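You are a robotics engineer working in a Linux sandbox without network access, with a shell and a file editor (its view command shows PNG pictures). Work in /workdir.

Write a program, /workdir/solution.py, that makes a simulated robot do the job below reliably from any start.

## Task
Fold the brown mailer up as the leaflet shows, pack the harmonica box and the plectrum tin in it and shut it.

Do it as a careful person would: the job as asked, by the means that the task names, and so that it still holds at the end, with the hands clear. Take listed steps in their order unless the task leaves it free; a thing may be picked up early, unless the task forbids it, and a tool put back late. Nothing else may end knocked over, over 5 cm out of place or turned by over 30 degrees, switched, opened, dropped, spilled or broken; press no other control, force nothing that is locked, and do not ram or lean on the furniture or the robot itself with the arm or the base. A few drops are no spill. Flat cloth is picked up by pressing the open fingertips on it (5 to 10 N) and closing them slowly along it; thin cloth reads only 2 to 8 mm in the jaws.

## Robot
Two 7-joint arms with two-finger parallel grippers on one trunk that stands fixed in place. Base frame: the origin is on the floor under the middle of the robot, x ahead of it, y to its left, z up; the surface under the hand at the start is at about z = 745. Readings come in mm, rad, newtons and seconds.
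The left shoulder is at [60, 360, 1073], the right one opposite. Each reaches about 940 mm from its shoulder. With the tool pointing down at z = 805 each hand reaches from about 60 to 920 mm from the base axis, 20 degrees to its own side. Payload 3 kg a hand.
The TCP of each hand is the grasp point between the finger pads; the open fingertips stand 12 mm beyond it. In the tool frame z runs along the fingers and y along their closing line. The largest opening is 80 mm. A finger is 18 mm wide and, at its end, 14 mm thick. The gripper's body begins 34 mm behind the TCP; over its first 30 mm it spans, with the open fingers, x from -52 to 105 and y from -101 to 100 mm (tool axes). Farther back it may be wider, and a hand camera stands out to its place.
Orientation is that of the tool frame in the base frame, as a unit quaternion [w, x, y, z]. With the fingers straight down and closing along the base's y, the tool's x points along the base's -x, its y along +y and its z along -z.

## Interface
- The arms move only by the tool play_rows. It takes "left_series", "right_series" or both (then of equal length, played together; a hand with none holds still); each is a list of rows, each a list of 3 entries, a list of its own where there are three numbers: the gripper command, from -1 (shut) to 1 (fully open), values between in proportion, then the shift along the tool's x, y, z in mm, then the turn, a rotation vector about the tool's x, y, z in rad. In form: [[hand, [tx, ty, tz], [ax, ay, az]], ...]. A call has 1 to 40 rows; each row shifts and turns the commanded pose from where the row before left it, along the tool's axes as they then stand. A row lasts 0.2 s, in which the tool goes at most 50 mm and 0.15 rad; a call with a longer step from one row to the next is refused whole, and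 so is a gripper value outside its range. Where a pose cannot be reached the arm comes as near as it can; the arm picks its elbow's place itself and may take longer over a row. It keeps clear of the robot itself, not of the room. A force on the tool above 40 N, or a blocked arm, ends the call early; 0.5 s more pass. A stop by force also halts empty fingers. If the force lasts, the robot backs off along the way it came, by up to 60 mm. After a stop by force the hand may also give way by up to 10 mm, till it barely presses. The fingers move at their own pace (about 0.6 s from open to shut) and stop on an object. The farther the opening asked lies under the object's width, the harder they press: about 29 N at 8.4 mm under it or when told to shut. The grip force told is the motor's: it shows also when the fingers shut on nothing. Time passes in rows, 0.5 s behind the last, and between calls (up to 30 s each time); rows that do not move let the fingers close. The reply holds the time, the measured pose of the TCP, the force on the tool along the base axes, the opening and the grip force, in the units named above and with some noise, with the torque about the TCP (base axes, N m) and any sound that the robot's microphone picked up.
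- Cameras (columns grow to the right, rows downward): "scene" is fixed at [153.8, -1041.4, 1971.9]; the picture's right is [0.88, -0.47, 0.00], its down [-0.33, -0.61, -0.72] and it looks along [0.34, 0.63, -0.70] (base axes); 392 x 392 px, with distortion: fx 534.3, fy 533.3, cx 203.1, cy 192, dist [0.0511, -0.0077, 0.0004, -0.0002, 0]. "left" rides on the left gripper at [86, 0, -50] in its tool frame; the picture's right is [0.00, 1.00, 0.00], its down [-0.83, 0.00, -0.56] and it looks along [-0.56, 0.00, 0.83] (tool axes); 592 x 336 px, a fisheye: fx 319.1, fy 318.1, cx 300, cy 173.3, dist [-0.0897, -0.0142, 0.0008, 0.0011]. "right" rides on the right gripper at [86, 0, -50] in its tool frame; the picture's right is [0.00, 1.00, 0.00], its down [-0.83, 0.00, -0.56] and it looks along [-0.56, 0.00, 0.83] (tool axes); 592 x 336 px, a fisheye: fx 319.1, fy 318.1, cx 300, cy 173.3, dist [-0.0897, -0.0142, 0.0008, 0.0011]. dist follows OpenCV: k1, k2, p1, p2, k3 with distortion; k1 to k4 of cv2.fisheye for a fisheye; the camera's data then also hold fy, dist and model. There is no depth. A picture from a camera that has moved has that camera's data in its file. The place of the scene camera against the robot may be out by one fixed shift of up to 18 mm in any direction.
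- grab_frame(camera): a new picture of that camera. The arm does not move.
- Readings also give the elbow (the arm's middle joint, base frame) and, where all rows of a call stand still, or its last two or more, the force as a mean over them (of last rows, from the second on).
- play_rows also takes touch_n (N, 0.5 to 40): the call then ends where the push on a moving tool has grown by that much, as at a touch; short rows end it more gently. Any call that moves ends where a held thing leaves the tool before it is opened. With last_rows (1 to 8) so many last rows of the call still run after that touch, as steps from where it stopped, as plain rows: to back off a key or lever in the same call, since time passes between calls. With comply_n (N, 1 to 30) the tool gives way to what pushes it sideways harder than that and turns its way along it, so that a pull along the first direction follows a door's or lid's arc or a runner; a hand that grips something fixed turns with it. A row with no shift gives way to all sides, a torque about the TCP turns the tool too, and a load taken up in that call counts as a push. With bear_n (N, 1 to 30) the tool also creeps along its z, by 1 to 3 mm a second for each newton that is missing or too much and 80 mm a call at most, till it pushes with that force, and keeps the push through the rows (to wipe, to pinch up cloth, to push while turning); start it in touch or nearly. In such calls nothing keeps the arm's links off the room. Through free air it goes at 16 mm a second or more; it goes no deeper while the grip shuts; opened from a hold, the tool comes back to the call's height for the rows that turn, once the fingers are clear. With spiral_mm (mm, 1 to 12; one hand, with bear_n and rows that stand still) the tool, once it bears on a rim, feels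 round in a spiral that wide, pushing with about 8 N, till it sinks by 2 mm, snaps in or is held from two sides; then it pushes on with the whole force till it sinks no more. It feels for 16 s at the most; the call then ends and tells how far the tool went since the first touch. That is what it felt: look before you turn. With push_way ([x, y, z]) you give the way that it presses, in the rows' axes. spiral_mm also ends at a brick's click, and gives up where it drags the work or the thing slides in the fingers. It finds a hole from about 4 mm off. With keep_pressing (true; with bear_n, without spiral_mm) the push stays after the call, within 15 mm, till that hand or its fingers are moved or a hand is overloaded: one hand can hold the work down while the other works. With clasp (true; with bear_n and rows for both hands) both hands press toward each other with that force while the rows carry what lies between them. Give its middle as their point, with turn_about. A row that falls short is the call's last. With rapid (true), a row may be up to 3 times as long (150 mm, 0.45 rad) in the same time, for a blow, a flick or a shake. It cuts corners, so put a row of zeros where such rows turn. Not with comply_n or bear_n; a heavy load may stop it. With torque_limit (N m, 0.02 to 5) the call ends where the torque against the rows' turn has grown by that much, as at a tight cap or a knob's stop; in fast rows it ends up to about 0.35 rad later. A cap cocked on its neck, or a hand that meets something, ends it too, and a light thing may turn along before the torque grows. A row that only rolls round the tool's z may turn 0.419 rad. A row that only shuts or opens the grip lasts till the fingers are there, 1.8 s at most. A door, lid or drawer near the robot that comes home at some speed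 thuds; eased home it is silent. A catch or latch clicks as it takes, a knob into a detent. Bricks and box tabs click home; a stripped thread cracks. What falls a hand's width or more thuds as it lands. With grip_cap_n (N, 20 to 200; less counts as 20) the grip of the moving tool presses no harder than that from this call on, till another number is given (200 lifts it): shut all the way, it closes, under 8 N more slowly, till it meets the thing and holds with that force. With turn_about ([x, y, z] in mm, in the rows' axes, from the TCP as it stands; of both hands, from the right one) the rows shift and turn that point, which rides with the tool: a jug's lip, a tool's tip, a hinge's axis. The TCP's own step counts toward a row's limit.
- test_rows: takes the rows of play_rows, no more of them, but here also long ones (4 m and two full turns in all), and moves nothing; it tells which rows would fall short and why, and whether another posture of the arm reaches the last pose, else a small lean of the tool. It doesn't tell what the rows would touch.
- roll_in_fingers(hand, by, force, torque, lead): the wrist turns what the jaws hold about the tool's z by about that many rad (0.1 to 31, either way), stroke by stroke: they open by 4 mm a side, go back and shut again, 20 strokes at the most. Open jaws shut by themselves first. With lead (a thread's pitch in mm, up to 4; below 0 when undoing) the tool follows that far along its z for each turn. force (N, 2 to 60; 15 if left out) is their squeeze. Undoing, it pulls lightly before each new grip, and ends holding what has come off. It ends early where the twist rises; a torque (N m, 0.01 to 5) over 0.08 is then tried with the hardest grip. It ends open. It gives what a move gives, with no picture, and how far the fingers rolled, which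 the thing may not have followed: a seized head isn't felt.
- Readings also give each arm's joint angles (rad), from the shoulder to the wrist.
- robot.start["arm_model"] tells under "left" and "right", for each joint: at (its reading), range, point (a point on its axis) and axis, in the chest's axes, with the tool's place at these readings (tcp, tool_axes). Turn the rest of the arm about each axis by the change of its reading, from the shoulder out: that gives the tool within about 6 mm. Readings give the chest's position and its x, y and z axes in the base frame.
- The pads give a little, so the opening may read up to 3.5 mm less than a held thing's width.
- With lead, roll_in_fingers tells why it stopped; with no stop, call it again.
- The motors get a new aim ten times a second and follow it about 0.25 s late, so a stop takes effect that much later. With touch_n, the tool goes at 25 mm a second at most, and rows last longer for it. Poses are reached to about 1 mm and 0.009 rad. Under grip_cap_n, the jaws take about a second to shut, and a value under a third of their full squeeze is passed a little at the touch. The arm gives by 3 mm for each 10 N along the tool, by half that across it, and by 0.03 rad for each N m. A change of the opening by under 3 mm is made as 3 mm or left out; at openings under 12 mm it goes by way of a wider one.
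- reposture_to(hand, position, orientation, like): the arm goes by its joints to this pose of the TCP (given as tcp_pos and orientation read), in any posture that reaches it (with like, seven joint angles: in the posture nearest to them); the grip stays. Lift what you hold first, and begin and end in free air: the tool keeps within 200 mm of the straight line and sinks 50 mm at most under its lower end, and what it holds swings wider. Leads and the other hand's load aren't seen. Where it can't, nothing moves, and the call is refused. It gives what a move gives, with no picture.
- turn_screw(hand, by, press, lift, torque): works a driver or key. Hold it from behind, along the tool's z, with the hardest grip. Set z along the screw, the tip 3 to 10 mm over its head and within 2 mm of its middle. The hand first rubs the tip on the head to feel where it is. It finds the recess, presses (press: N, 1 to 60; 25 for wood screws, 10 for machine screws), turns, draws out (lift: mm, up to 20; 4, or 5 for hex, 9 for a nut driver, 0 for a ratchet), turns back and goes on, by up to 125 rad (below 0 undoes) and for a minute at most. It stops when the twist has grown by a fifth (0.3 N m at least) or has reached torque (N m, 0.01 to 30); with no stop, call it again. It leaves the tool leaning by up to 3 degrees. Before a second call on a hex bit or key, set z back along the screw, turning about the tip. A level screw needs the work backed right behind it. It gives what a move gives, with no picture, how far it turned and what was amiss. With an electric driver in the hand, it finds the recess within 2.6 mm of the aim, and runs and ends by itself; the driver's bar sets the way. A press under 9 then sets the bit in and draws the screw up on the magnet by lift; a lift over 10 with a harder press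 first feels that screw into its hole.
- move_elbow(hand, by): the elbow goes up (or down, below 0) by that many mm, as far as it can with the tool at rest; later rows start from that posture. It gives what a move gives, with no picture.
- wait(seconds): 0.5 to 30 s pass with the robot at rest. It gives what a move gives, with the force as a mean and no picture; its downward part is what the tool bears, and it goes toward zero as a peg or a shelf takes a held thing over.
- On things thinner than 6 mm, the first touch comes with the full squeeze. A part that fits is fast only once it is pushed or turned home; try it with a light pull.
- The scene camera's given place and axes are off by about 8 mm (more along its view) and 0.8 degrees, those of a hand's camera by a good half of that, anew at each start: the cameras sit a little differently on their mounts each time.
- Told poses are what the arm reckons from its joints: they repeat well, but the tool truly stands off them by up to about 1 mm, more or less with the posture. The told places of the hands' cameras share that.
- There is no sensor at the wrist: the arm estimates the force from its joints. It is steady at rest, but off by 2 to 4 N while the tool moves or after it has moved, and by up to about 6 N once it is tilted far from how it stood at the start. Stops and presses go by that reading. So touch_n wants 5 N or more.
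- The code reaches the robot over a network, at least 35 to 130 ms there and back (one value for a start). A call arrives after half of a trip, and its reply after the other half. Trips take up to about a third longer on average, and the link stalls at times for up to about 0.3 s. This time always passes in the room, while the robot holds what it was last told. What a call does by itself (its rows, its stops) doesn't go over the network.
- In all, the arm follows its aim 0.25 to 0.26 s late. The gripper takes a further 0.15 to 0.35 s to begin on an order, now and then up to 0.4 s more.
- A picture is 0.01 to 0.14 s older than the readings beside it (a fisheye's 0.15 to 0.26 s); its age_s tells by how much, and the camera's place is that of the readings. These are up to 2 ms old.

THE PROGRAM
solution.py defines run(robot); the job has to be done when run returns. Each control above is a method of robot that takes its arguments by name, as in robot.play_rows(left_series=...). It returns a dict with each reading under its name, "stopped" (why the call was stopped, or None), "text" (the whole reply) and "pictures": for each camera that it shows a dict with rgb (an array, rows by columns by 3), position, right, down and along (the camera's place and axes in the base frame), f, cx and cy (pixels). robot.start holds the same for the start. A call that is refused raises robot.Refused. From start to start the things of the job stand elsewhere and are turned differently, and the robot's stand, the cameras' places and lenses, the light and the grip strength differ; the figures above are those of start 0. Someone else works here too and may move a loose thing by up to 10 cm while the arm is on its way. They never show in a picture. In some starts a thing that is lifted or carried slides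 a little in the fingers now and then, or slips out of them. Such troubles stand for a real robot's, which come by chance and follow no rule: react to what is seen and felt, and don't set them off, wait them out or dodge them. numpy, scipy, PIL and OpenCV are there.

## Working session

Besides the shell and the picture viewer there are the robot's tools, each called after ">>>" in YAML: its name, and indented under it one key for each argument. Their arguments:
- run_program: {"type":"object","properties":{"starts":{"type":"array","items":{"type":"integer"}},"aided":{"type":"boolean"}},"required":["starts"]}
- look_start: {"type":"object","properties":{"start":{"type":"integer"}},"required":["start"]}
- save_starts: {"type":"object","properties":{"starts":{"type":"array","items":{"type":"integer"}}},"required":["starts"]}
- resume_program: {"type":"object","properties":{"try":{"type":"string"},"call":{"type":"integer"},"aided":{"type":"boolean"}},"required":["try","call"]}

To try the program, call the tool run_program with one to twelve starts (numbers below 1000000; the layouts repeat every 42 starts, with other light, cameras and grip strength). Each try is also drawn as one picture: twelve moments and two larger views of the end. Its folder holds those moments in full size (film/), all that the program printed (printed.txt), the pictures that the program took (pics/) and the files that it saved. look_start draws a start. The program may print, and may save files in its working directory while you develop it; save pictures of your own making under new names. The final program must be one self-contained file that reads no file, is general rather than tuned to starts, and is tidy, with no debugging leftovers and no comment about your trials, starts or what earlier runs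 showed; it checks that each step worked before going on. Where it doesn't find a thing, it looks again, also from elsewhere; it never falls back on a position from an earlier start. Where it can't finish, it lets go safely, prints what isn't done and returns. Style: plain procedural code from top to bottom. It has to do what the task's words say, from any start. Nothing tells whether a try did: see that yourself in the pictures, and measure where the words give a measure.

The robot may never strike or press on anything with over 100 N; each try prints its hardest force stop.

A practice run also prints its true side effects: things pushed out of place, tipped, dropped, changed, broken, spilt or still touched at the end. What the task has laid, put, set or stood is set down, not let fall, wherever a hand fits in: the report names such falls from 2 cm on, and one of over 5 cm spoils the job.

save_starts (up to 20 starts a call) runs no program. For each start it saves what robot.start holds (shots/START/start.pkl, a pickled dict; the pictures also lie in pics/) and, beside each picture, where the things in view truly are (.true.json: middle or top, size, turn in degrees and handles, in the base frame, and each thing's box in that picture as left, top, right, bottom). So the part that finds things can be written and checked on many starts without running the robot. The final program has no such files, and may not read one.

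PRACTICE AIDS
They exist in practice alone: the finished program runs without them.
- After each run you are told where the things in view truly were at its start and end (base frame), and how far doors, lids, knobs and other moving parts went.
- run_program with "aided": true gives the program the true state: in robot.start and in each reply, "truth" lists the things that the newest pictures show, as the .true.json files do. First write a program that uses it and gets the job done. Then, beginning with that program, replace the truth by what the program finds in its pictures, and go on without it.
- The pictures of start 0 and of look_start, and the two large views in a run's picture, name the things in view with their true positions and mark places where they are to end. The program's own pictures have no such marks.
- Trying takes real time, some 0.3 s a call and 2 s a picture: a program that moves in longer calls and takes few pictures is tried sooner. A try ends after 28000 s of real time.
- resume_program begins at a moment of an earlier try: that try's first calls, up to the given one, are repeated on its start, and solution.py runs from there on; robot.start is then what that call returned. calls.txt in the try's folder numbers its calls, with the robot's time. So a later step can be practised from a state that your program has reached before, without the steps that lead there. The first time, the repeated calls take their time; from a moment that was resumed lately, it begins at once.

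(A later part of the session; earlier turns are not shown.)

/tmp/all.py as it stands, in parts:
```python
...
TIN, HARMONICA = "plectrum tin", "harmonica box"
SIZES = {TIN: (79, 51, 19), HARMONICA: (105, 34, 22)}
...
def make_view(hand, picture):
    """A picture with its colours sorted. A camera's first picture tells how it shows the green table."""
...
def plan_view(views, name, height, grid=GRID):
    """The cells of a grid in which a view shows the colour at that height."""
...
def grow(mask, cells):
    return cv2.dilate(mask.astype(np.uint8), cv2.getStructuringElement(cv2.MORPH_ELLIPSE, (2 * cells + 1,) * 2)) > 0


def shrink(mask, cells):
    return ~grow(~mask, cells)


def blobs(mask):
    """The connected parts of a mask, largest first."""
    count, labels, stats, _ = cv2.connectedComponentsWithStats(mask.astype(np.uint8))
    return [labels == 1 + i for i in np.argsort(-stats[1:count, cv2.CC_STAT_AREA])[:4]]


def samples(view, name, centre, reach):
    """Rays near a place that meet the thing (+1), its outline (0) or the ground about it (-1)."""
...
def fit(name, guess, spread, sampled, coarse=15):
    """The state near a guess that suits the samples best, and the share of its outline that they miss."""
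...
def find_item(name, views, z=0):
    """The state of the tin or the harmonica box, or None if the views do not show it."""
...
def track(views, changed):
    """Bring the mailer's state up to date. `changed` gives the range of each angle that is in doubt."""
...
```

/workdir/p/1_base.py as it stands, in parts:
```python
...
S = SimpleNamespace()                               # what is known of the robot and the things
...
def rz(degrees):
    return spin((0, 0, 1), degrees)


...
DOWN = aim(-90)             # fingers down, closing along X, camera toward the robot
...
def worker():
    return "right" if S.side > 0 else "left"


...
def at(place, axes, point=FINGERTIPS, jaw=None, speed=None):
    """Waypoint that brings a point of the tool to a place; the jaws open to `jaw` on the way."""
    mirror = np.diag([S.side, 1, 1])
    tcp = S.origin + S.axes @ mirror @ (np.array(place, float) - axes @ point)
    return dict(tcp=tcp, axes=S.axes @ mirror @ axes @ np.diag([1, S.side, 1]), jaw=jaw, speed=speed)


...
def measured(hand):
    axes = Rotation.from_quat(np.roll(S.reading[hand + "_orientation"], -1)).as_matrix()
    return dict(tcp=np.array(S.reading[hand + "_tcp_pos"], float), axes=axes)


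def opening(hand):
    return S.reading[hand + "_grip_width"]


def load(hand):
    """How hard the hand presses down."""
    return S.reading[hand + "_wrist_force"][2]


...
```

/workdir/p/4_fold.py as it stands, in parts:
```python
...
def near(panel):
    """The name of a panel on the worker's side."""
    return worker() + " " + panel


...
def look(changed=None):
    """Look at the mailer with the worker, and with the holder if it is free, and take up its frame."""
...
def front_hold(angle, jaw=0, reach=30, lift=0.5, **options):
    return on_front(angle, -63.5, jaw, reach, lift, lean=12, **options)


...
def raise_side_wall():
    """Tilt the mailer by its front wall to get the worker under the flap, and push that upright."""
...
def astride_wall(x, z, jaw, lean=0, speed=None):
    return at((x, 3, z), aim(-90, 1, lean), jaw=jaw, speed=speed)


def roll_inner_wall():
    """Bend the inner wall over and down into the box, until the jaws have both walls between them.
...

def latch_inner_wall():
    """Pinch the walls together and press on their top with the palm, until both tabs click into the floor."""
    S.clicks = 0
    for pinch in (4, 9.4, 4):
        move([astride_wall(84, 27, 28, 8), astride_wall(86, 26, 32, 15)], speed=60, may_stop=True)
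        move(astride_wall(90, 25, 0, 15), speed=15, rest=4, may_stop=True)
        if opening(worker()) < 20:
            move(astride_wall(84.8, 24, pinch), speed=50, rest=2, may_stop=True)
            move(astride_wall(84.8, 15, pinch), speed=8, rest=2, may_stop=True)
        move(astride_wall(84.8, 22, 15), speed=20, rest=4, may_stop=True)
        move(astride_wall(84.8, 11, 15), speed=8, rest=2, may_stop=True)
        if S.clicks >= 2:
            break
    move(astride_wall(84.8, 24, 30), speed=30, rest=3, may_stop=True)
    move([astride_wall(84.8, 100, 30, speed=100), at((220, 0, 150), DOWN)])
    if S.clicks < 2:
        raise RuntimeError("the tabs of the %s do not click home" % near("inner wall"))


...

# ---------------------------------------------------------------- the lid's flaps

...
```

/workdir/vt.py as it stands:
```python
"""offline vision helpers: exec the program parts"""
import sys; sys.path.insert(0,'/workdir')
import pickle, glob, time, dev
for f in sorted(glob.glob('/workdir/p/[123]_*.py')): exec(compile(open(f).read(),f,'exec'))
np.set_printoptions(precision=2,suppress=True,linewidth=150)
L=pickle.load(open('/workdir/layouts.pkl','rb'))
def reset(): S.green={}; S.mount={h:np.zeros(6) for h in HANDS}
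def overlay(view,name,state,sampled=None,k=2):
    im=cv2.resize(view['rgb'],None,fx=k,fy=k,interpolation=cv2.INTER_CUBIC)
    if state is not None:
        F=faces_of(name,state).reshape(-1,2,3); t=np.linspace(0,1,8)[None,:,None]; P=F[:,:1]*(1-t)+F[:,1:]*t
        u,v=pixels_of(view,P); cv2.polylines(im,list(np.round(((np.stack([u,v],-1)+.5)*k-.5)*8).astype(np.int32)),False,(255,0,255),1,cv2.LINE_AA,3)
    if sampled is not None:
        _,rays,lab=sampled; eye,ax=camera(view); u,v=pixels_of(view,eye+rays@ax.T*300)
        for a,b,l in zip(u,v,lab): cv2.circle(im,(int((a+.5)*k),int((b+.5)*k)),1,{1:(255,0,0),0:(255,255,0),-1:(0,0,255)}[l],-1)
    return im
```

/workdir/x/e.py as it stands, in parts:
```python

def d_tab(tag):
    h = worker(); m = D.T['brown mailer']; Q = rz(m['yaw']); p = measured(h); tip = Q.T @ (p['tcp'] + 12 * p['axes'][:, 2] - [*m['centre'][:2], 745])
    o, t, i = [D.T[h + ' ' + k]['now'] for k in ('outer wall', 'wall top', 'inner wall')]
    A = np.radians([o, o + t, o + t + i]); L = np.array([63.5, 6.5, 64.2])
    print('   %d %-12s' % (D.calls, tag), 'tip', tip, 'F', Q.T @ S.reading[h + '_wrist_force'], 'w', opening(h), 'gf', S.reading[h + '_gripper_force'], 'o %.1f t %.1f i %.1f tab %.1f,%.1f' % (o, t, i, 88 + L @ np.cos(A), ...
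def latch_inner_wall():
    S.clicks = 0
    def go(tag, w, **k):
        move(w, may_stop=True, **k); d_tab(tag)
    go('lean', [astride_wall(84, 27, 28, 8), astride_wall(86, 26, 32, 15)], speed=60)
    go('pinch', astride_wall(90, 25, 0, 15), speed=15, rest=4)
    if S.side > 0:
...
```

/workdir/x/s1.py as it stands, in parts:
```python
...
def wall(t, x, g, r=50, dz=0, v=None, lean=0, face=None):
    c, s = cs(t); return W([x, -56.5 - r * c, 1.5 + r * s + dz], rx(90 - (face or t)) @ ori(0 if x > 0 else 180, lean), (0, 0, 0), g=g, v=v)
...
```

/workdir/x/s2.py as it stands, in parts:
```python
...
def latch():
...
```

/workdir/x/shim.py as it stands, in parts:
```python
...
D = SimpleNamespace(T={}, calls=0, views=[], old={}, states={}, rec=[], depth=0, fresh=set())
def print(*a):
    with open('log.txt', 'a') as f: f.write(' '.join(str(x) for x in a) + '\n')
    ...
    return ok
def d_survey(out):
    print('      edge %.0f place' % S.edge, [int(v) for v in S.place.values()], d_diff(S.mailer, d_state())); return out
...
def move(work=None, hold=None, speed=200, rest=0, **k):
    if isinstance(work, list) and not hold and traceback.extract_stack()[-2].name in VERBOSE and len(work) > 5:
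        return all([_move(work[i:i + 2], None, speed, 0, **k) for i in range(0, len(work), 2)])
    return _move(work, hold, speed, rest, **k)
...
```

```bash
cd /workdir; cat > /tmp/v.py <<'E'
import sys; sys.path.insert(0,'/workdir')
exec(open('/workdir/vt.py').read())
d=glob.glob('/workdir/runs/*%s'%sys.argv[1])[-1]; V=pickle.load(open(d+'/views.pkl','rb')); ims=[]
for i in map(int,sys.argv[2:]):
    v=V[i]; n=v.get('n',1); S.green=v['green']; S.mount=v['mount']; S.mailer=dict(v['belief']); S.side=v['side']
    views=[make_view(w['hand'],w['pic']) for w in V[i-n+1:i+1 or None]]
    before=dict(S.mailer); ok=track(views,v.get('changed',{}))
    print(v['call'],ok,v.get('changed'),{k:(round(before.get(k,0)),round(x)) for k,x in S.mailer.items()})
    for w in views: ims.append(overlay(w,'mailer',S.mailer))
cv2.imwrite('/tmp/v.png',np.vstack(ims)[...,::-1])
E
python3 /tmp/v.py 052_start195 -1
```

```text
151 True {'right outer': (0, 100)} {'x': (484, 483), 'y': (92, 91), 'yaw': (-91, -91), 'back': (88, 87), 'tip': (0, 0), 'front': (90, 90), 'lid': (0, 1), 'tuck': (0, 0), 'right front ear': (90, 90), 'right back ear': (90, 90), 'right wing': (-1, -1), 'right outer': (90, 61), 'right top': (90, 89), 'right inner': (90, 89), 'left front ear': (85, 85), 'left back ear': (86, 86), 'left wing': (1, -1), 'left outer': (0, 0), 'left top': (2, 2), 'left inner': (-1, -1)}
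```

View /tmp/v.png

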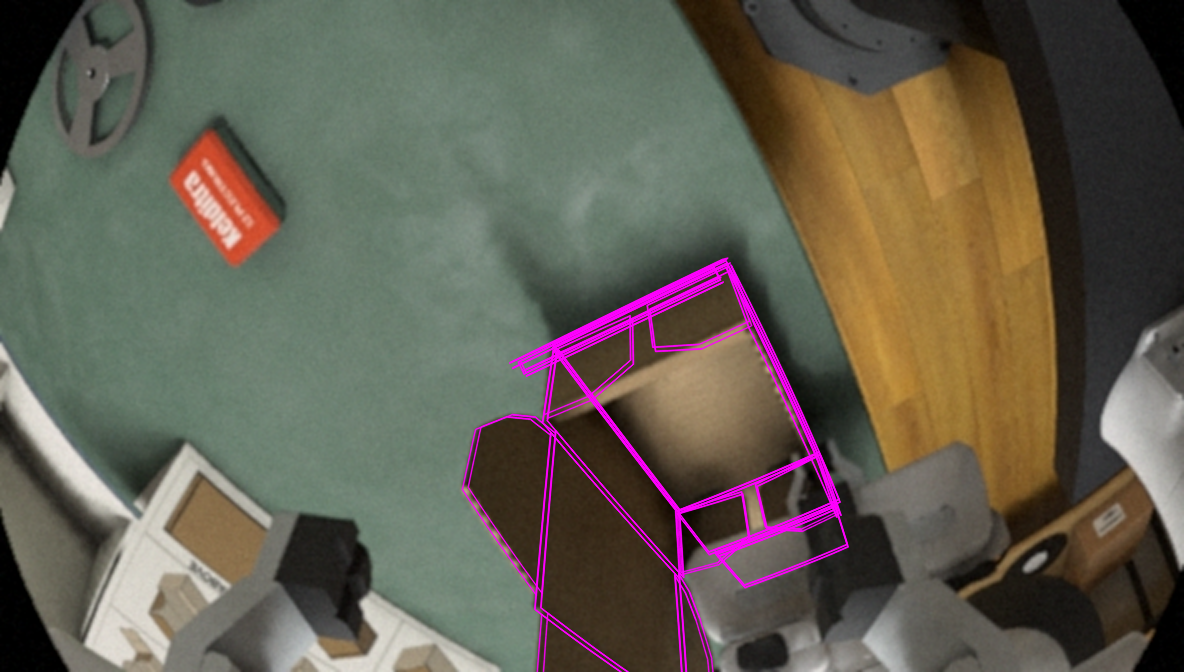

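```bash
cd /workdir; python3 - <<'E'
s=open('p/4_fold.py').read()
a=s.index('def latch_inner_wall'); b=s.index('# ---------------------------------------------------------------- the lid')
new='''def press_wall(*stages):
    """Go through heights and openings astride the side wall. Below 22 mm the palm presses on its top."""
    for z, jaw in stages:
        move(astride_wall(84.8, z, jaw), speed=8 if z < 22 else 40, rest=3, may_stop=True)


def latch_inner_wall():
    """Pinch the walls together and press on their top, until both tabs click into the floor.

    Leaning, the jaws get the tabs past the floor. Pinched and pressed, the tabs find their slots.
    """
    S.clicks = 0
    for _ in range(3):
        move([astride_wall(84, 27, 28, 8), astride_wall(86, 26, 32, 15)], speed=60, may_stop=True)
        move(astride_wall(90, 25, 0, 15), speed=15, rest=4, may_stop=True)
        if opening(worker()) > 20:
            continue
        press_wall((23, 7), (11, 7), (23, 14.5), (16, 14.5))
        if S.clicks < 2:
            press_wall((16, 0), (11, 0), (23, 14.5))
        press_wall((12, 14.5))
        if S.clicks >= 2:
            break
    press_wall((24, 30))
    move([astride_wall(84.8, 100, 30, speed=100), at((220, 0, 150), DOWN)])
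    if S.clicks < 2:
        raise RuntimeError("the tabs of the %s do not click home" % near("inner wall"))


def fold_side_wall():
    raise_side_wall()
    if S.side > 0:
        move(hold=front_hold(91, facing=91.3, speed=15), rest=1)        # leaning in, the front wall would be in the way
    roll_inner_wall()
    latch_inner_wall()
    S.mailer.update({near(panel): 90 for panel in ("outer", "top", "inner", "front ear", "back ear")}, front=90, back=88)
    look()


'''
open('p/4_fold.py','w').write(s[:a]+new+s[b:])
s=open('x/shim.py').read()
s=s.replace('''def d_survey(out):''','''def d_tab(tag):
    h = worker(); m = D.T['brown mailer']; Q = rz(m['yaw']); p = measured(h); tip = Q.T @ (p['tcp'] + 12 * p['axes'][:, 2] - [*m['centre'][:2], 745])
    o, t, i = [D.T[h + ' ' + k]['now'] for k in ('outer wall', 'wall top', 'inner wall')]
    A = np.radians([o, o + t, o + t + i]); L = np.array([63.5, 6.5, 64.2])
    print('   %d %-12s' % (D.calls, tag), 'z %.1f Fz %.0f' % (tip[2], S.reading[h + '_wrist_force'][2]), 'w', opening(h), 'gf %.0f' % S.reading[h + '_gripper_force'], 'o %.0f t %.0f i %.0f tab %.1f,%.1f' % (o, t, i, 88 + L @ np.cos(A), 1.5 + L @ np.sin(A)), 'B %.0f' % D.T['back wall']['now'])
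_press_wall = press_wall
def press_wall(*stages):
    for st in stages:
        _press_wall(st)
        if D.T and st[0] < 22: d_tab(str(st))
def d_survey(out):''')
open('x/shim.py','w').write(s)
E
./mk truth resume=049_start195:3
```

```text
resume 049_start195 call 98
```

>>> resume_program:
  try: "runs/049_start195"
  call: 98
  aided: true

```text
start 195: the program ran to its end; ended at 279 s after 22 calls; force stops 0; side effects: band mailer front is still touched; band mailer right side is still touched; band mailer right inner is still touched; picture: runs/053_start195/film.png
truly, at the start (base frame, mm): brown mailer middle [536.0, 157.0, 746.0], turned -78.0 degrees; harmonica box middle [707.0, 374.0, 756.0], turned -4.0 degrees; brown mailer inside top [540.0, 158.0, 748.0], turned -78.0 degrees; plectrum tin middle [751.0, -166.0, 754.0], turned -129.0 degrees; brown mailer right inner wall middle [575.0, -28.0, 746.0], turned to 0.0 degrees (shut 90.0, open 0.0); reel table middle [565.0, -320.0, 752.0], turned -90.0 degrees; empty reel middle [690.0, -352.0, 750.0], turned -90.0 degrees; brown mailer left inner wall middle [496.0, 342.0, 746.0], turned to 0.0 degrees (shut 90.0, open 0.0); brown mailer left wall top middle [504.0, 309.0, 746.0], turned to 0.0 degrees (shut 90.0, open 0.0); brown mailer right wall top middle [568.0, 6.0, 746.0], turned to 0.0 degrees (shut 90.0, open 0.0); brown mailer left outer wall middle [511.0, 275.0, 746.0], turned to -0.0 degrees (shut 90.0, open 0.0); reel nut middle [490.0, -305.0, 752.0], turned -90.0 degrees; brown mailer left back ear middle [598.0, 283.0, 746.0], turned to 0.0 degrees (shut 90.0, open 0.0); brown mailer right outer wall middle [560.0, 40.0, 746.0], turned to -0.0 degrees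 (shut 90.0, open 0.0); brown mailer left front ear middle [428.0, 247.0, 746.0], turned to -0.0 degrees (shut 90.0, open 0.0); brown mailer right back ear middle [643.0, 68.0, 746.0], turned to 0.0 degrees (shut 90.0, open 0.0)
truly, at the end (base frame, mm): brown mailer middle [483.0, 89.0, 746.0], turned -91.0 degrees; harmonica box middle [707.0, 374.0, 756.0], turned -4.0 degrees; brown mailer inside top [487.0, 89.0, 748.0], turned -91.0 degrees; plectrum tin middle [648.0, -194.0, 754.0], turned -90.0 degrees; brown mailer right inner wall middle [482.0, 22.0, 790.0], turned to 111.7 degrees (shut 90.0, open 0.0); brown mailer right outer wall middle [482.0, 1.0, 778.0], turned to 89.4 degrees (shut 90.0, open 0.0); brown mailer right wall top middle [482.0, 2.0, 813.0], turned to 32.9 degrees (shut 90.0, open 0.0); brown mailer left front ear middle [453.0, 179.0, 776.0], turned to 79.0 degrees (shut 90.0, open 0.0); brown mailer right front ear middle [451.0, 5.0, 776.0], turned to 89.5 degrees (shut 90.0, open 0.0); brown mailer right back ear middle [524.0, 3.0, 783.0], turned to 89.3 degrees (shut 90.0, open 0.0); brown mailer front wall middle [427.0, 90.0, 778.0], turned to 90.5 degrees (shut 90.0, open 0.0); brown mailer left outer wall middle [485.0, 209.0, 747.0], turned to 0.6 degrees (shut 90.0, open 0.0); brown mailer back wall middle [549.0, 88.0, 777.0], turned to 72.3 degrees (shut 90.0, open 0.0); brown mailer left back ear middle [526.0, 175.0, 783.0], turned to 86.0 degrees (shut 90.0, open 0.0); brown mailer left wall top middle [486.0, 244.0, 747.0], turned to -0.1 degrees (shut 90.0, open 0.0); brown mailer right lid wing middle [574.0, -12.0, 859.0], turned to 0.0 degrees (shut 90.0, open 0.0)
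truly, parts that move: brown mailer right inner wall turns from 90 (shut) to 0 (open) degrees: 0 at the start, -0.7 to 111.7 on the way, 111.7 at the end; brown mailer left inner wall turns from 90 (shut) to 0 (open) degrees: 0 at the start, 0 to 0.1 on the way, 0.1 at the end; brown mailer left wall top turns from 90 (shut) to 0 (open) degrees: 0 at the start, -0.1 to 0 on the way, -0.1 at the end; brown mailer right wall top turns from 90 (shut) to 0 (open) degrees: 0 at the start, -0.9 to 40.1 on the way, 32.9 at the end; brown mailer left outer wall turns from 90 (shut) to 0 (open) degrees: -0 at the start, -0 to 14.6 on the way, 0.6 at the end; brown mailer left back ear turns from 90 (shut) to 0 (open) degrees: 0 at the start, 0 to 88.4 on the way, 86 at the end; brown mailer right outer wall turns from 90 (shut) to 0 (open) degrees: -0 at the start, -2.5 to 90.4 on the way, 89.4 at the end; brown mailer left front ear turns from 90 (shut) to 0 (open) degrees: -0 at the start, -0 to 80.2 on the way, 79 at the end
```

```bash
cd /workdir; ./lg | cut -c1-230
```

```text
== /workdir/runs/053_start195
#### step 3 fold_side_walls from call 98
102 237s hold_leaning_front |l w2.9 |r F0,-2,16 e-1,2,6 > F=81 B=52 lfe=79 lbe=88 rfe=77 rbe=90
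107 254s straighten_walls |l F-1,-1,7 e0,1,3 w2.9 > F=92 B=91
      seen ok 0.06 0.2,-0.5,0.1 B 91/91
114 269s raise_side_wall |l F-3,2,5 w2.9 > rfe=89 ro=85 rt=10 ri=6
120 278s FAILED the inner wall is jammed |l F4,2,6 w2.9 |r F-10,-2,13 e-6,-1,6 w32.5 > B=72 ro=89 rt=33 ri=112 M3,0,0 y0 t0
roll_inner_wall:1186 < fold_side_wall:1222 < fold_side_walls:1415 < run:1584
```

```bash
cd /workdir; ./rc 053_start195 100 121; echo; ./rc 052_start195 100 124
```

```text
frame [485.  92. 745.] -91.0
100 233s l(-62,-62,28)w40 r(195,0,6)w70 F1,-3,17 M0,0,1 y-91 t0 lbe=88 lfe=79 rbe=90 F=59 rfe=77 B=52
101 235s l(-62,-62,21)w10 r(195,0,6)w70 F1,-2,16 M0,0,2 y-91 t0 F=73
102 237s l(-62,-61,21)w3 r(195,0,6)w70 F0,-2,16 M0,0,2 y-91 t0 F=81
103 242s l(-62,-61,21)w3 r(278,1,149)w70 M1,-1,2 y-91 t0 
105 248s l(-62,-61,21)w3 r(34,58,240)w80 M1,-2,2 y-91 t0 B=91
106 251s l(-62,-57,23)w3 r(34,58,240)w80 M0,-1,2 y-91 t1 F=92 L=3
107 254s l(-62,-57,23)w3 F-1,-1,7 r(259,0,180)w80 M0,-1,2 y-91 t1 
108 257s l(-62,-57,23)w3 F-1,-1,7 r(189,-31,250)w80 M0,-1,2 y-91 t1 
111 263s l(-68,-58,29)w3 F-1,-1,7 r(240,-4,31)w32 M-3,-1,24 y-91 t15 lo=15
112 264s l(-69,-58,29)w3 F-1,-1,7 r(213,-5,23)w0 M-3,-1,24 y-91 t15 ro=-2
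113 266s l(-62,-57,23)w3 F-3,0,7 r(212,-5,22)w0 M0,0,3 y-91 t1 ri=12 rt=13 lo=1 ro=12
114 269s l(-62,-57,23)w3 F-3,2,5 r(101,-4,100)w0 M0,0,2 y-90 t1 ri=6 rt=10 ro=85 rfe=89
115 270s l(-62,-57,22)w3 F-3,2,6 r(101,-4,99)w0 M0,0,2 y-90 t0 
116 272s l(-62,-57,22)w3 F-2,2,6 r(121,-2,86)w46 M0,-1,2 y-91 t0 B=82
117 275s l(-62,-58,22)w3 F-4,3,6 r(69,1,35)w40 F2,-1,8 M0,-1,1 y-91 t0 ri=95 rt=40 ro=90 rbe=93 B=72
118 276s l(-62,-58,22)w3 F-3,3,4 r(72,2,34)w36 F0,1,11 M0,-1,1 y-91 t0 ri=106 rt=35 rbe=89
119 277s l(-61,-58,22)w3 r(74,1,34)w34 F-7,0,14 M1,-1,1 y-91 t0 ri=110 rt=33
120 278s l(-59,-58,22)w3 F4,2,6 r(77,0,33)w32 F-10,-2,13 M3,-2,1 y-91 t0 

frame [484.  92. 745.] -91.0
100 233s l(-62,-61,29)w46 r(195,1,6)w70 F1,-3,16 M0,0,2 y-91 t0 lbe=88 lfe=79 rbe=90 F=57 rfe=77 B=52
101 235s l(-62,-61,21)w10 r(195,1,6)w70 F1,-2,16 M0,1,2 y-91 t0 F=73
102 237s l(-62,-59,21)w3 r(195,1,6)w70 F1,-1,15 M0,1,2 y-91 t0 F=81
103 242s l(-62,-60,21)w3 r(278,2,149)w70 M-1,1,2 y-90 t0 
105 248s l(-62,-60,22)w3 F-1,-1,7 r(34,59,240)w80 M-1,0,2 y-90 t0 B=91
106 250s l(-62,-56,23)w3 r(34,59,239)w80 M0,0,2 y-91 t1 F=92 L=3
107 254s l(-62,-56,23)w3 F-1,-1,6 r(259,0,179)w80 M0,0,2 y-91 t1 
108 256s l(-62,-55,23)w3 F-2,-1,6 r(188,-30,250)w80 M0,0,2 y-91 t1 
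111 263s l(-69,-57,29)w3 r(239,-2,32)w32 M-3,0,24 y-91 t14 lo=14
112 264s l(-70,-57,29)w3 F-2,-1,6 r(212,-2,22)w0 M-4,0,24 y-91 t14 ro=-2
113 266s l(-62,-56,24)w3 F-2,0,6 r(212,-2,22)w0 M0,1,2 y-91 t1 ri=12 rt=13 lo=1 ro=12
114 269s l(-62,-55,23)w3 F-1,0,6 r(100,-3,100)w0 M-1,1,3 y-90 t1 ri=5 rt=9 ro=85 rfe=89
115 270s l(-62,-57,22)w3 F-3,0,6 r(100,-3,100)w0 M0,0,2 y-90 t0 L=1
116 272s l(-62,-57,22)w3 F-3,3,7 r(120,-1,86)w46 M0,0,2 y-90 t0 B=83
117 272s l(-62,-57,22)w3 F-2,2,7 r(105,-1,78)w46 M0,0,2 y-90 t0 ri=12 rt=19 ro=90
118 273s l(-62,-57,22)w3 F-3,2,7 r(90,-2,72)w46 M0,0,2 y-90 t0 rt=49
119 275s l(-62,-57,22)w3 F-2,2,6 r(70,-1,61)w46 M0,0,2 y-90 t0 rt=77
120 276s l(-61,-57,22)w3 F-2,1,7 r(67,2,42)w46 M0,0,1 y-90 t0 ri=34 rt=85
121 277s l(-62,-57,22)w3 F-3,0,8 r(69,3,33)w40 F4,0,6 M0,0,1 y-90 t0 ri=46 rt=89 lbe=86
122 278s l(-62,-57,22)w3 F-2,2,6 r(73,3,30)w33 M0,0,2 y-90 t0 ri=56
123 279s l(-61,-57,22)w3 F-3,1,7 r(78,3,28)w25 M0,0,1 y-90 t0 ri=67 rt=91
124 280s l(-61,-57,22)w3 F-1,2,6 r(81,3,27)w20 M1,-1,2 y-90 t0 ri=74
```

View /workdir/runs/053_start195/film.png

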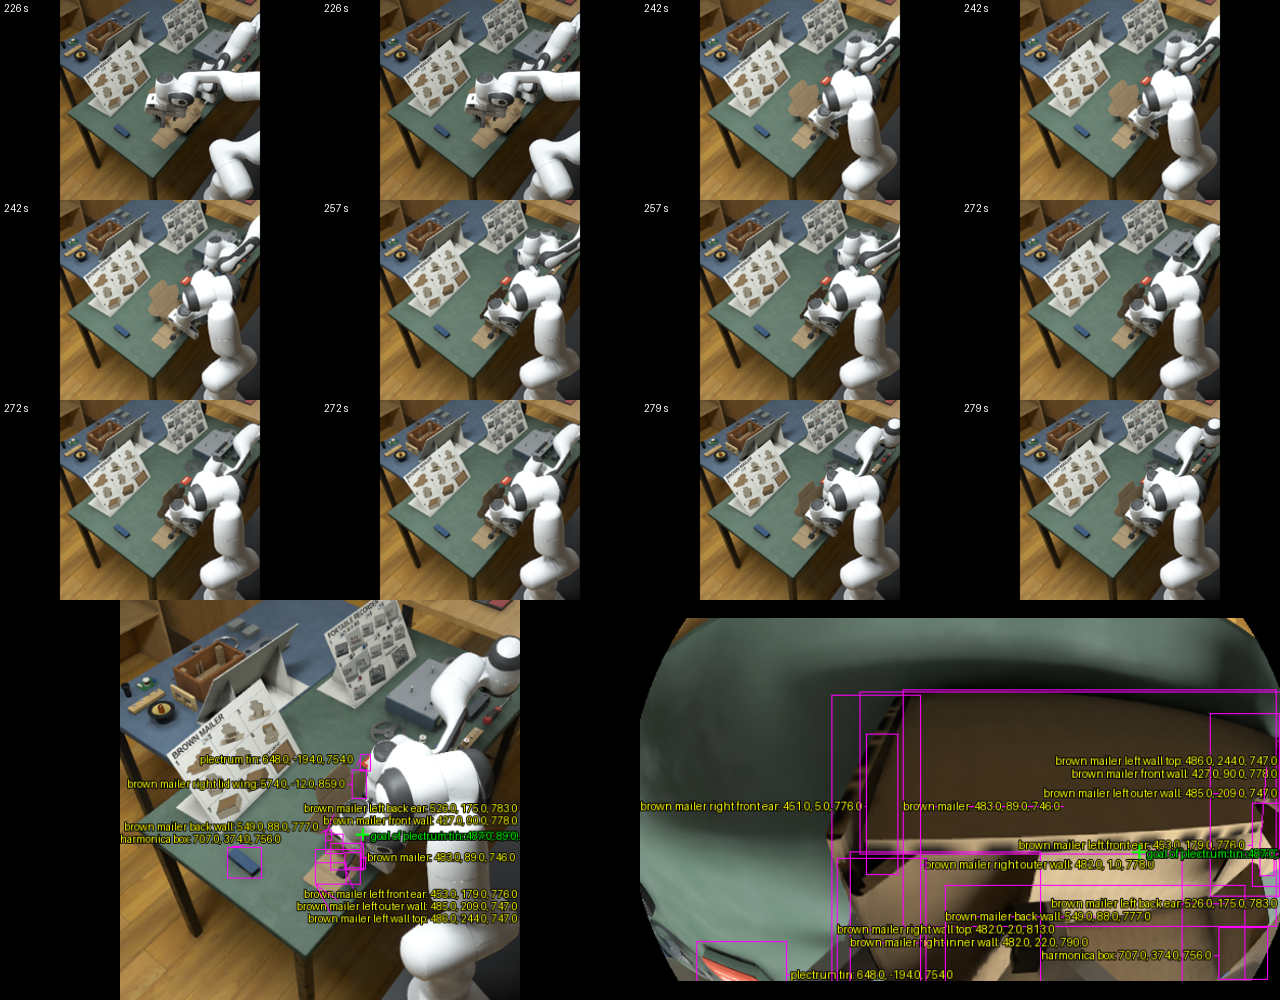

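```bash
cd /workdir; for s in 182 190 45 195; do echo == $s; sed -n '/step 3/,$p' runs/049_start$s/log.txt | cut -c1-130 | head -34; done
```

```text
== 182
#### step 3 fold_side_walls from call 132
136 310s hold_leaning_front |l w3.0 |r F0,-2,18 e0,1,6 > F=82
141 327s straighten_walls |l F1,-1,9 w3.0 > F=92 B=91
      seen ok 0.04 0.4,-0.9,-0.1 B 92/91
148 341s raise_side_wall |l e0,1,3 w3.0 > lbe=83 rfe=89 ro=81 rt=14 ri=6
149 343s   . |l w3.0
150 344s   . |l w3.0 > rbe=90 ro=90 rt=21 ri=10
151 345s   . |l w3.0 |r F-1,0,6 > rt=49 ri=13
152 346s   . |l w3.0 |r F3,-2,9 > rt=67 ri=24
153 347s   . |l w3.0 > rt=71 ri=52
154 348s   . |l w3.0 > ri=63 M-1,3,1 y1 t0
155 349s   . |l w3.0 |r w32.2 > rt=75 ri=75
156 351s   . |l w3.0 > ri=82
157 352s   . |l w3.0 > ri=94
157 352s roll_inner_wall |l w3.0
158 353s   . |l w3.0
159 355s   . |l w3.0 |r F-5,-2,4 w13.0 > rt=67 ri=113
160 358s   . |l w3.0 |r w9.0 > rt=60 ri=119
161 360s   . |l w3.0 |r F4,-8,22 e0,0,8 w9.0
162 362s   . |l w3.0 |r F0,-4,6 > rt=68 ri=108
163 364s   . |l w3.0 |r F5,-8,32 e-1,0,11 > ri=105
164 365s   . |l w3.0 > rt=65
165 367s   . |l w3.0 |r F-5,-3,1 w13.0 > rt=62 ri=118
   !! call 166 ['stopped in row 6 (right hand): the held thing left the tool; the commanded pose is now the measured one']
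166 370s   . |l w3.0
167 372s   . |l w3.0 |r F4,-6,21 e0,0,8
168 374s   . |l w3.0 > B=86 lbe=80 rt=66 ri=109
169 376s   . |l w3.0 |r F4,-7,28 e-1,0,11 > rt=70 ri=105
170 378s   . |l e1,1,3 w3.0 > B=83 rt=63
171 379s   . |l e1,1,3 w3.0 |r F-4,-3,3 w13.0 > rt=61 ri=119
172 382s   . |l w3.0 |r w9.0
173 384s   . |l w3.0 |r F5,-5,21 e0,1,8 w9.0
174 385s   . |l w3.0 > rt=64 ri=111
175 388s   . |l w3.0 |r F5,-6,28 e-2,0,11 > rt=68 ri=107
== 190
#### step 3 fold_side_walls from call 122
126 298s hold_leaning_front |l w2.8 |r F0,-1,14 e0,2,6 > F=81
131 315s straighten_walls |l F1,2,6 w2.8 > F=92 B=91
      seen ok 0.03 1.6,-0.7,0.1 B 92/91
138 329s raise_side_wall |l F0,1,6 e0,1,3 w2.8 > rfe=89 ro=79 rt=16 ri=7
139 330s   . |l e0,1,3 w2.8 > B=88 ro=82 rt=13
140 332s   . |l e0,1,3 w2.8 > rbe=90 ro=90 rt=20
141 332s   . |l F2,1,6 w2.8 > rt=47 ri=14
142 334s   . |l F1,1,6 w2.8 > rt=67 ri=24
143 335s   . |l F3,3,6 e0,1,3 w2.8 > rt=74 ri=49
144 337s   . |l F2,2,7 e0,1,3 w2.8 > ro=88 rt=79 ri=59
145 339s   . |l e0,1,3 w2.8 > ri=70
146 340s   . |l F0,1,6 e0,1,3 w2.8 > ri=83
147 341s   . |l F1,1,8 e1,1,4 w2.8 > rt=74 ri=96
147 341s roll_inner_wall |l F1,1,8 e1,1,4 w2.8
148 343s   . |l F1,1,6 e1,1,3 w2.8
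149 345s   . |l F3,1,5 e1,1,3 w2.8 |r F-5,0,4 e-3,0,1 w12.6 > rt=65 ri=115
150 348s   . |l F4,1,6 e1,1,3 w2.8 |r w9.0 > ro=90 rt=60 ri=120
151 350s   . |l F5,3,2 w2.8 |r F1,-10,24 e0,0,9 w9.0
152 352s   . |l w2.8 |r F-2,0,6 > rt=70 ri=105
153 354s   . |l w2.8 |r F2,-11,31 e-1,0,11
154 356s   . |l e1,1,3 w2.8 > rt=66
155 358s   . |l F3,1,6 e1,1,3 w2.8 |r w12.5 > rt=61 ri=118
   !! call 156 ['stopped in row 6 (right hand): the held thing left the tool; the commanded pose is now the measured one']
156 360s   . |l e1,1,3 w2.8
157 363s   . |l e1,1,3 w2.8 |r F1,-7,19 e0,0,8
158 364s   . |l e1,1,3 w2.8 > rt=70 ri=107
159 367s   . |l w2.8 |r F4,-7,25 e-1,1,11 M-2,3,1 y0 t0
160 369s   . |l e1,1,4 w2.8 > B=85 rt=64
161 371s   . |l e2,1,4 w2.8 |r F-4,-2,5 w12.4 > rt=61 ri=119
162 374s   . |l e2,1,4 w2.8 |r w9.0
163 376s   . |l F4,4,-4 e1,1,3 w2.8 |r F0,-4,19 e0,1,9 w9.0
164 378s   . |l e2,1,3 w2.8 > rt=70 ri=106
165 380s   . |l F4,4,-5 w2.8 |r F1,-9,27 e0,1,11 M-1,3,1 y0 t0
== 45
#### step 3 fold_side_walls from call 125
129 291s hold_leaning_front |l w2.8 |r F2,-3,13 e0,2,4 > F=82
134 307s straighten_walls |l w2.8 > F=92 B=91
      seen ok 0.07 0.3,0.5,-0.6 B 93/91
141 322s raise_side_wall |l F2,-1,6 e0,1,3 w2.8 > rfe=89 ro=84 rt=8 ri=6
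142 324s   . |l e0,1,3 w2.8
143 325s   . |l w2.8 > ro=90 rt=20 ri=13
144 326s   . |l w2.8 > rt=50
145 327s   . |l w2.8 |r F3,-2,6 > rt=67 ri=27
146 328s   . |l w2.8 > rt=70 ri=53
147 330s   . |l F3,-2,7 w2.8 |r w40.3 > ri=67
148 331s   . |l F3,-2,6 w2.8 > rt=76 ri=73
149 333s   . |l F3,-2,6 e1,1,3 w2.8 > rt=79 ri=80
150 334s   . |l F3,-2,6 e1,1,3 w2.8 > ri=90
150 334s roll_inner_wall |l F3,-2,6 e1,1,3 w2.8
   !! call 151 ['right hand : row 4 (row 4:  meet the other arm; short by 1.0 mm and 0.07 rad)']
151 336s   . |l F4,0,6 e1,1,3 w2.8
152 338s   . |l F0,-1,6 w2.8 |r e-4,0,3 w11.8 > rt=68 ri=112
153 340s   . |l e-1,1,2 w2.8 |r F8,-2,4 e-2,0,3 w9.6 > rt=60 ri=119
154 342s   . |l w2.8 |r F14,-4,19 e-2,1,9 w9.6 > rt=65 ri=115
155 344s   . |l F-2,-2,8 e-1,1,3 w2.8 |r e-3,0,2 > ri=105
156 346s   . |l w2.8 |r F12,-6,23 e-4,-1,12 > rt=71 ri=100
157 347s   . |l w2.8 |r e-4,0,2 > rt=65 ri=97
158 349s   . |l w2.8 |r e-5,0,3 w11.5 > rt=62 ri=118
159 351s   . |l F-1,3,7 e-1,1,3 w2.8 |r e-2,1,2
160 354s   . |l w2.8 |r F9,-3,13 e-2,0,8 > rt=66 ri=112
161 355s   . |l F0,1,8 e-1,1,3 w2.8 |r e-4,0,2 > ri=105
162 358s   . |l w2.8 |r F12,-6,22 e-4,0,12 > rt=71 ri=100
163 359s   . |l F1,-1,7 w2.8 |r e-4,1,2 > rt=64
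164 361s   . |l F0,0,8 w2.8 |r e-4,1,2 w11.5 > ri=118
165 363s   . |l F-1,0,7 w2.8 |r w9.9 > rt=60
166 365s   . |l w2.8 |r F10,-7,19 e-2,1,9 w9.9 > rt=66 ri=114
167 367s   . |l F-1,-1,7 w2.8 |r e-4,1,2 > ri=104
168 369s   . |l w2.8 |r F11,-7,23 e-4,0,11 > rt=74 ri=98
== 195
#### step 3 fold_side_walls from call 98
102 238s hold_leaning_front |l w2.8 |r F1,-2,16 e0,2,6 > F=81
107 255s straighten_walls |l F-1,0,6 w2.8 > F=92 B=91
      seen ok 0.06 -0.7,-0.2,0.2 B 92/91
114 269s raise_side_wall |l F-2,1,6 e-1,1,3 w2.8 > rfe=89 ro=78 rt=20 ri=7
115 271s   . |l F-1,1,6 e0,1,3 w2.8 > ro=81 rt=16
116 272s   . |l F-2,2,6 e0,1,3 w2.8 > ro=90 rt=22
117 273s   . |l e0,1,3 w2.8 > rt=48 ri=13
118 274s   . |l e0,1,3 w2.8 |r F3,-1,6 > rt=66 ri=24
119 275s   . |l F-1,1,7 e0,1,3 w2.8 > rt=71 ri=52
120 276s   . |l F-1,1,7 e0,1,3 w2.8 > rt=77 ri=60
121 277s   . |l F-2,2,6 e-1,1,3 w2.8 > ri=72
122 279s   . |l F-1,2,6 e-1,1,3 w2.8 > ri=83
123 280s   . |l F0,2,7 e0,1,3 w2.8 > rt=74 ri=96
123 280s roll_inner_wall |l F0,2,7 e0,1,3 w2.8
124 282s   . |l F-1,1,7 e0,1,3 w2.8
125 283s   . |l F-1,2,6 e0,1,3 w2.8 |r w12.7 > rt=63 ri=117
126 286s   . |l F-2,0,8 e0,1,3 w2.8 |r w8.9 > rt=59 ri=120
127 288s   . |l w2.8 |r F8,-6,22 e-1,-1,9 w8.9
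128 290s   . |l F0,2,7 e0,1,3 w2.8 > rt=70 ri=106
129 292s   . |l w2.8 |r F6,-7,27 e-1,-1,11
130 294s   . |l F-1,3,6 e0,1,3 w2.8 > rt=64
131 296s   . |l F0,2,7 e0,1,3 w2.8 |r w12.7 > rt=61 ri=119
   !! call 132 ['stopped in row 6 (right hand): the held thing left the tool; the commanded pose is now the measured one']
132 298s   . |l e0,1,3 w2.8
133 300s   . |l w2.8 |r F5,-4,20 e0,0,8
134 302s   . |l e0,1,3 w2.8 > B=87 rt=66 ri=109
135 304s   . |l F-4,3,-5 w2.8 |r F6,-6,27 e-1,0,11 > rt=70 ri=105
136 306s   . |l e1,1,4 w2.8 > rt=64
137 307s   . |l e1,1,4 w2.8 |r w12.7 > ri=117
138 309s   . |l e0,1,4 w2.8 |r w8.9 > rt=60 ri=120
139 311s   . |l e0,1,3 w2.8 |r F6,-2,23 e0,0,9 w8.9
140 313s   . |l e1,1,3 w2.8 > rt=71 ri=104
141 316s   . |l F-2,3,-6 w2.8 |r F3,-5,27 e-2,0,11
```

```bash
cd /workdir; python3 - <<'E'
s=open('p/4_fold.py').read()
old='''    if S.side > 0:
        move(hold=front_hold(91, facing=91.3, speed=15), rest=1)        # leaning in, the front wall would be in the way
    roll_inner_wall()
'''
new='''    roll_inner_wall()
    if S.side > 0:
        move(hold=front_hold(91, facing=92, speed=15), rest=1)      # leaning in, the front wall would be in the way
'''
assert old in s
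open('p/4_fold.py','w').write(s.replace(old,new))
E
./mk truth resume=049_start195:3
```

```text
resume 049_start195 call 98
```

>>> resume_program:
  try: "runs/049_start195"
  call: 98
  aided: true

```text
start 195: the program ran to its end; ended at 481 s after 125 calls; force stops 0; side effects: band mailer left roll is still touched; picture: runs/054_start195/film.png
truly, at the start (base frame, mm): brown mailer middle [536.0, 157.0, 746.0], turned -78.0 degrees; harmonica box middle [707.0, 374.0, 756.0], turned -4.0 degrees; brown mailer inside top [540.0, 158.0, 748.0], turned -78.0 degrees; plectrum tin middle [751.0, -166.0, 754.0], turned -129.0 degrees; brown mailer right inner wall middle [575.0, -28.0, 746.0], turned to 0.0 degrees (shut 90.0, open 0.0); reel table middle [565.0, -320.0, 752.0], turned -90.0 degrees; empty reel middle [690.0, -352.0, 750.0], turned -90.0 degrees; brown mailer left inner wall middle [496.0, 342.0, 746.0], turned to 0.0 degrees (shut 90.0, open 0.0); brown mailer left wall top middle [504.0, 309.0, 746.0], turned to 0.0 degrees (shut 90.0, open 0.0); brown mailer right wall top middle [568.0, 6.0, 746.0], turned to 0.0 degrees (shut 90.0, open 0.0); brown mailer left outer wall middle [511.0, 275.0, 746.0], turned to -0.0 degrees (shut 90.0, open 0.0); reel nut middle [490.0, -305.0, 752.0], turned -90.0 degrees; brown mailer left back ear middle [598.0, 283.0, 746.0], turned to 0.0 degrees (shut 90.0, open 0.0); brown mailer right outer wall middle [560.0, 40.0, 746.0], turned to -0.0 degrees (shut 90.0, open 0.0); brown mailer left front ear middle [428.0, 247.0, 746.0], turned to -0.0 degrees (shut 90.0, open 0.0); brown mailer right back ear middle [643.0, 68.0, 746.0], turned to 0.0 degrees (shut 90.0,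 open 0.0)
truly, at the end (base frame, mm): brown mailer middle [479.0, 90.0, 747.0], turned -93.0 degrees; harmonica box middle [707.0, 374.0, 756.0], turned -4.0 degrees; brown mailer inside top [483.0, 90.0, 748.0], turned -93.0 degrees; plectrum tin middle [648.0, -194.0, 754.0], turned -90.0 degrees; brown mailer left wall top middle [482.0, 174.0, 810.0], turned to 89.5 degrees (shut 90.0, open 0.0); brown mailer left outer wall middle [482.0, 178.0, 778.0], turned to 90.4 degrees (shut 90.0, open 0.0); brown mailer left inner wall middle [482.0, 171.0, 778.0], turned to 89.8 degrees (shut 90.0, open 0.0); brown mailer left front ear middle [451.0, 176.0, 777.0], turned to 90.0 degrees (shut 90.0, open 0.0); brown mailer left lid wing middle [571.0, 161.0, 860.0], turned to 93.8 degrees (shut 90.0, open 0.0); brown mailer front wall middle [422.0, 92.0, 778.0], turned to 90.1 degrees (shut 90.0, open 0.0); brown mailer back wall middle [535.0, 87.0, 778.0], turned to 89.4 degrees (shut 90.0, open 0.0); brown mailer lid middle [581.0, 85.0, 841.0], turned to -54.3 degrees (shut 90.0, open 0.0); brown mailer right wall top middle [475.0, 5.0, 810.0], turned to 87.0 degrees (shut 90.0, open 0.0); brown mailer right inner wall middle [475.0, 8.0, 779.0], turned to 92.4 degrees (shut 90.0, open 0.0); brown mailer right outer wall middle [475.0, 1.0, 778.0], turned to 89.6 degrees (shut 90.0, open 0.0); brown mailer tuck flap middle [626.0, 83.0, 900.0], turned to 53.5 degrees (shut 90.0, open 0.0)
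truly, parts that move: brown mailer right inner wall turns from 90 (shut) to 0 (open) degrees: 0 at the start, -0.4 to 116.7 on the way, 92.4 at the end; brown mailer left inner wall turns from 90 (shut) to 0 (open) degrees: 0 at the start, -0.5 to 104.4 on the way, 89.8 at the end; brown mailer left wall top turns from 90 (shut) to 0 (open) degrees: 0 at the start, -0.7 to 99.3 on the way, 89.5 at the end; brown mailer right wall top turns from 90 (shut) to 0 (open) degrees: 0 at the start, -0.6 to 88.1 on the way, 87 at the end; brown mailer left outer wall turns from 90 (shut) to 0 (open) degrees: -0 at the start, -2.4 to 90.4 on the way, 90.4 at the end; brown mailer left back ear turns from 90 (shut) to 0 (open) degrees: 0 at the start, 0 to 90 on the way, 90 at the end; brown mailer right outer wall turns from 90 (shut) to 0 (open) degrees: -0 at the start, -2.3 to 90.4 on the way, 89.6 at the end; brown mailer left front ear turns from 90 (shut) to 0 (open) degrees: -0 at the start, -0 to 90 on the way, 90 at the end
```

```bash
cd /workdir; ./lg | cut -c1-230
```

```text
== /workdir/runs/054_start195
#### step 3 fold_side_walls from call 98
102 237s hold_leaning_front |l w2.9 |r F1,-2,16 e0,2,6 > F=81 B=52 lfe=79 lbe=88 rfe=77 rbe=90
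107 254s straighten_walls |l F-2,-1,6 w2.9 > F=92 B=91
      seen ok 0.06 -0.8,-0.9,-0.6 B 92/91
114 269s raise_side_wall |l F-3,2,6 e0,1,3 w2.9 > rfe=89 ro=86 rt=9 ri=6
   !! call 119 ['stopped in row 3 (right hand): the held thing left the tool; the commanded pose is now the measured one']
122 282s roll_inner_wall |l F-2,-2,9 e0,2,3 w2.9 > B=88 ro=89 rt=70 ri=99
   127 (11, 7)      z 21.0 Fz 24 w 9.5 gf 15 o 90 t 79 i 101 tab 82.0,2.0 B 86
   !! call 128 ['heard: click, click']
   129 (16, 14.5)   z 20.6 Fz 11 w 14.5 gf 0 o 90 t 79 i 100 tab 80.8,2.0 B 88
   130 (12, 14.5)   z 19.7 Fz 15 w 14.5 gf 0 o 90 t 88 i 92 tab 82.0,1.0 B 88
132 300s latch_inner_wall |l F-4,0,6 w2.9 > rt=87 ri=92
      seen ok 0.08 0.3,-1.3,-0.9 
137 312s hold_upright_front- |l F-2,-1,7 w2.9 |r w2.9
140 319s free_card- |r w2.9
146 331s raise_side_wall- |r w2.9 > lfe=89 lo=87 lt=6 li=5
151 340s roll_inner_wall- |l w20.9 |r w2.9 > lt=93 li=70
   !! call 155 ['heard: click, click']
   155 (11, 7)      z 20.7 Fz 25 w 9.5 gf 14 o 90 t 83 i 97 tab 82.0,1.6 B 89
   157 (16, 14.5)   z 20.4 Fz 12 w 14.5 gf 0 o 90 t 86 i 93 tab 80.7,1.2 B 89
   158 (12, 14.5)   z 20.0 Fz 21 w 14.5 gf 0 o 90 t 90 i 91 tab 81.9,0.8 B 89
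160 358s latch_inner_wall- |r w2.9 > lo=90 lt=90 li=90
      seen ok 0.04 0.2,-2.2,0.0 
#### step 4 fold_lid_flaps from call 162
169 379s fold_wing- |r w2.9 > B=91 lw=94
      seen ok 0.04 0.7,-2.3,0.1 
175 393s hold_top |l F-2,0,19 e1,2,7 |r w2.9
178 399s free_card |l F-2,0,19 e1,2,7
186 422s fold_wing |l F-4,0,18 e0,2,6 > rw=94 M1,-2,0 y-2 t0
      seen ok 0.09 -1.0,-2.2,0.4 rw 90/94
195 445s   free_card |l F-3,0,18 e0,2,6 > L=-54 T=54 M1,3,0 y0 t0
196 448s fold_tuck |l F-2,0,18 e0,2,6 M1,3,0 y0 t0
      seen ok 0.06 -0.8,-1.9,-0.5 L -51/-54
#### step 5 pack_tin from call 198
      item plec None true [648.0, -194.0, 754.0] 0
      item plec -0.8,-4.5,0.1 true [648.0, -194.0, 754.0] 0
203 456s   seek plec |l F-2,1,18 e1,2,6
      item plec None true [648.0, -194.0, 754.0] 0
      item plec -0.8,-4.9,-0.0 true [648.0, -194.0, 754.0] 0
207 461s   seek plec |l F-2,2,18 e1,2,6
      item plec None true [648.0, -194.0, 754.0] 0
      item plec -0.9,-4.7,-0.0 true [648.0, -194.0, 754.0] 0
211 466s   seek plec |l F-2,0,20 e1,2,6
      item plec None true [648.0, -194.0, 754.0] 0
      item plec -0.8,-4.7,0.1 true [648.0, -194.0, 754.0] 0
215 471s   seek plec |l F-2,0,19 e1,2,6
      item plec None true [648.0, -194.0, 754.0] 0
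      item plec -1.0,-4.5,0.1 true [648.0, -194.0, 754.0] 0
219 476s   seek plec |l F-2,-1,19 e1,2,6
      item plec None true [648.0, -194.0, 754.0] 0
      item plec -0.8,-4.8,0.0 true [648.0, -194.0, 754.0] 0
223 481s   seek plec |l F-2,0,19 e1,2,6
223 481s FAILED the plectrum tin cannot be picked up |l F-2,0,19 e1,2,6
pick:720 < put_in:1314 < pack_tin:1330 < run:1584
```

```bash
cd /workdir; cat > /tmp/vi.py <<'E'
import sys; sys.path.insert(0,'/workdir')
exec(open('/workdir/vt.py').read())
d=glob.glob('/workdir/runs/*%s'%sys.argv[1])[-1]; V=pickle.load(open(d+'/views.pkl','rb')); ims=[]; name=TIN if sys.argv[2]=='t' else HARMONICA; z=float(sys.argv[3])
S.top=[s for s in pickle.load(open(d+'/states.pkl','rb')).values() if 'top' in s][-1]['top']
for c in map(int,sys.argv[4:]):
    v=[w for w in V if w['call']==c][0]; S.green=v['green']; S.mount=v['mount']; S.side=v['side']; S.mailer=v['belief']; S.items=v['items']
    view=make_view(v['hand'],v['pic']); t=v['truth'][name]; st=find_item(name,[view],z)
    sm=samples(view,name,t['centre'][:2],85); f=fit(name,dict(x=t['centre'][0],y=t['centre'][1],yaw=t['yaw'],z=z,foot=12),dict(x=30,y=30,yaw=30,foot=5),[sm])
    print(c,st,f,t['centre'],t['yaw'],[b.sum()*16 for b in blobs(shrink(grow(plan_view([view],name,z+SIZES[name][2])&S.top,6),7))])
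    ims.append(overlay(view,name,st or f[0],sm))
cv2.imwrite('/tmp/v.png',np.vstack(ims)[...,::-1])
E
python3 -c "
import pickle;print([v['call'] for v in pickle.load(open('runs/054_start195/views.pkl','rb'))])"; python3 /tmp/vi.py 054_start195 t 0 201
```

```text
[109, 134, 162, 171, 188, 198, 201, 203, 205, 207, 209, 211, 213, 215, 217, 219, 221, 223]
201 None ({'x': np.float64(646.4998389679097), 'y': np.float64(-194.50752058100605), 'yaw': np.float64(-90.15352262459288), 'z': 0.0, 'foot': np.float64(12.0)}, np.float64(0.0392156862745098)) [648.0, -194.0, 754.0] -90.0 [np.int64(80)]
```

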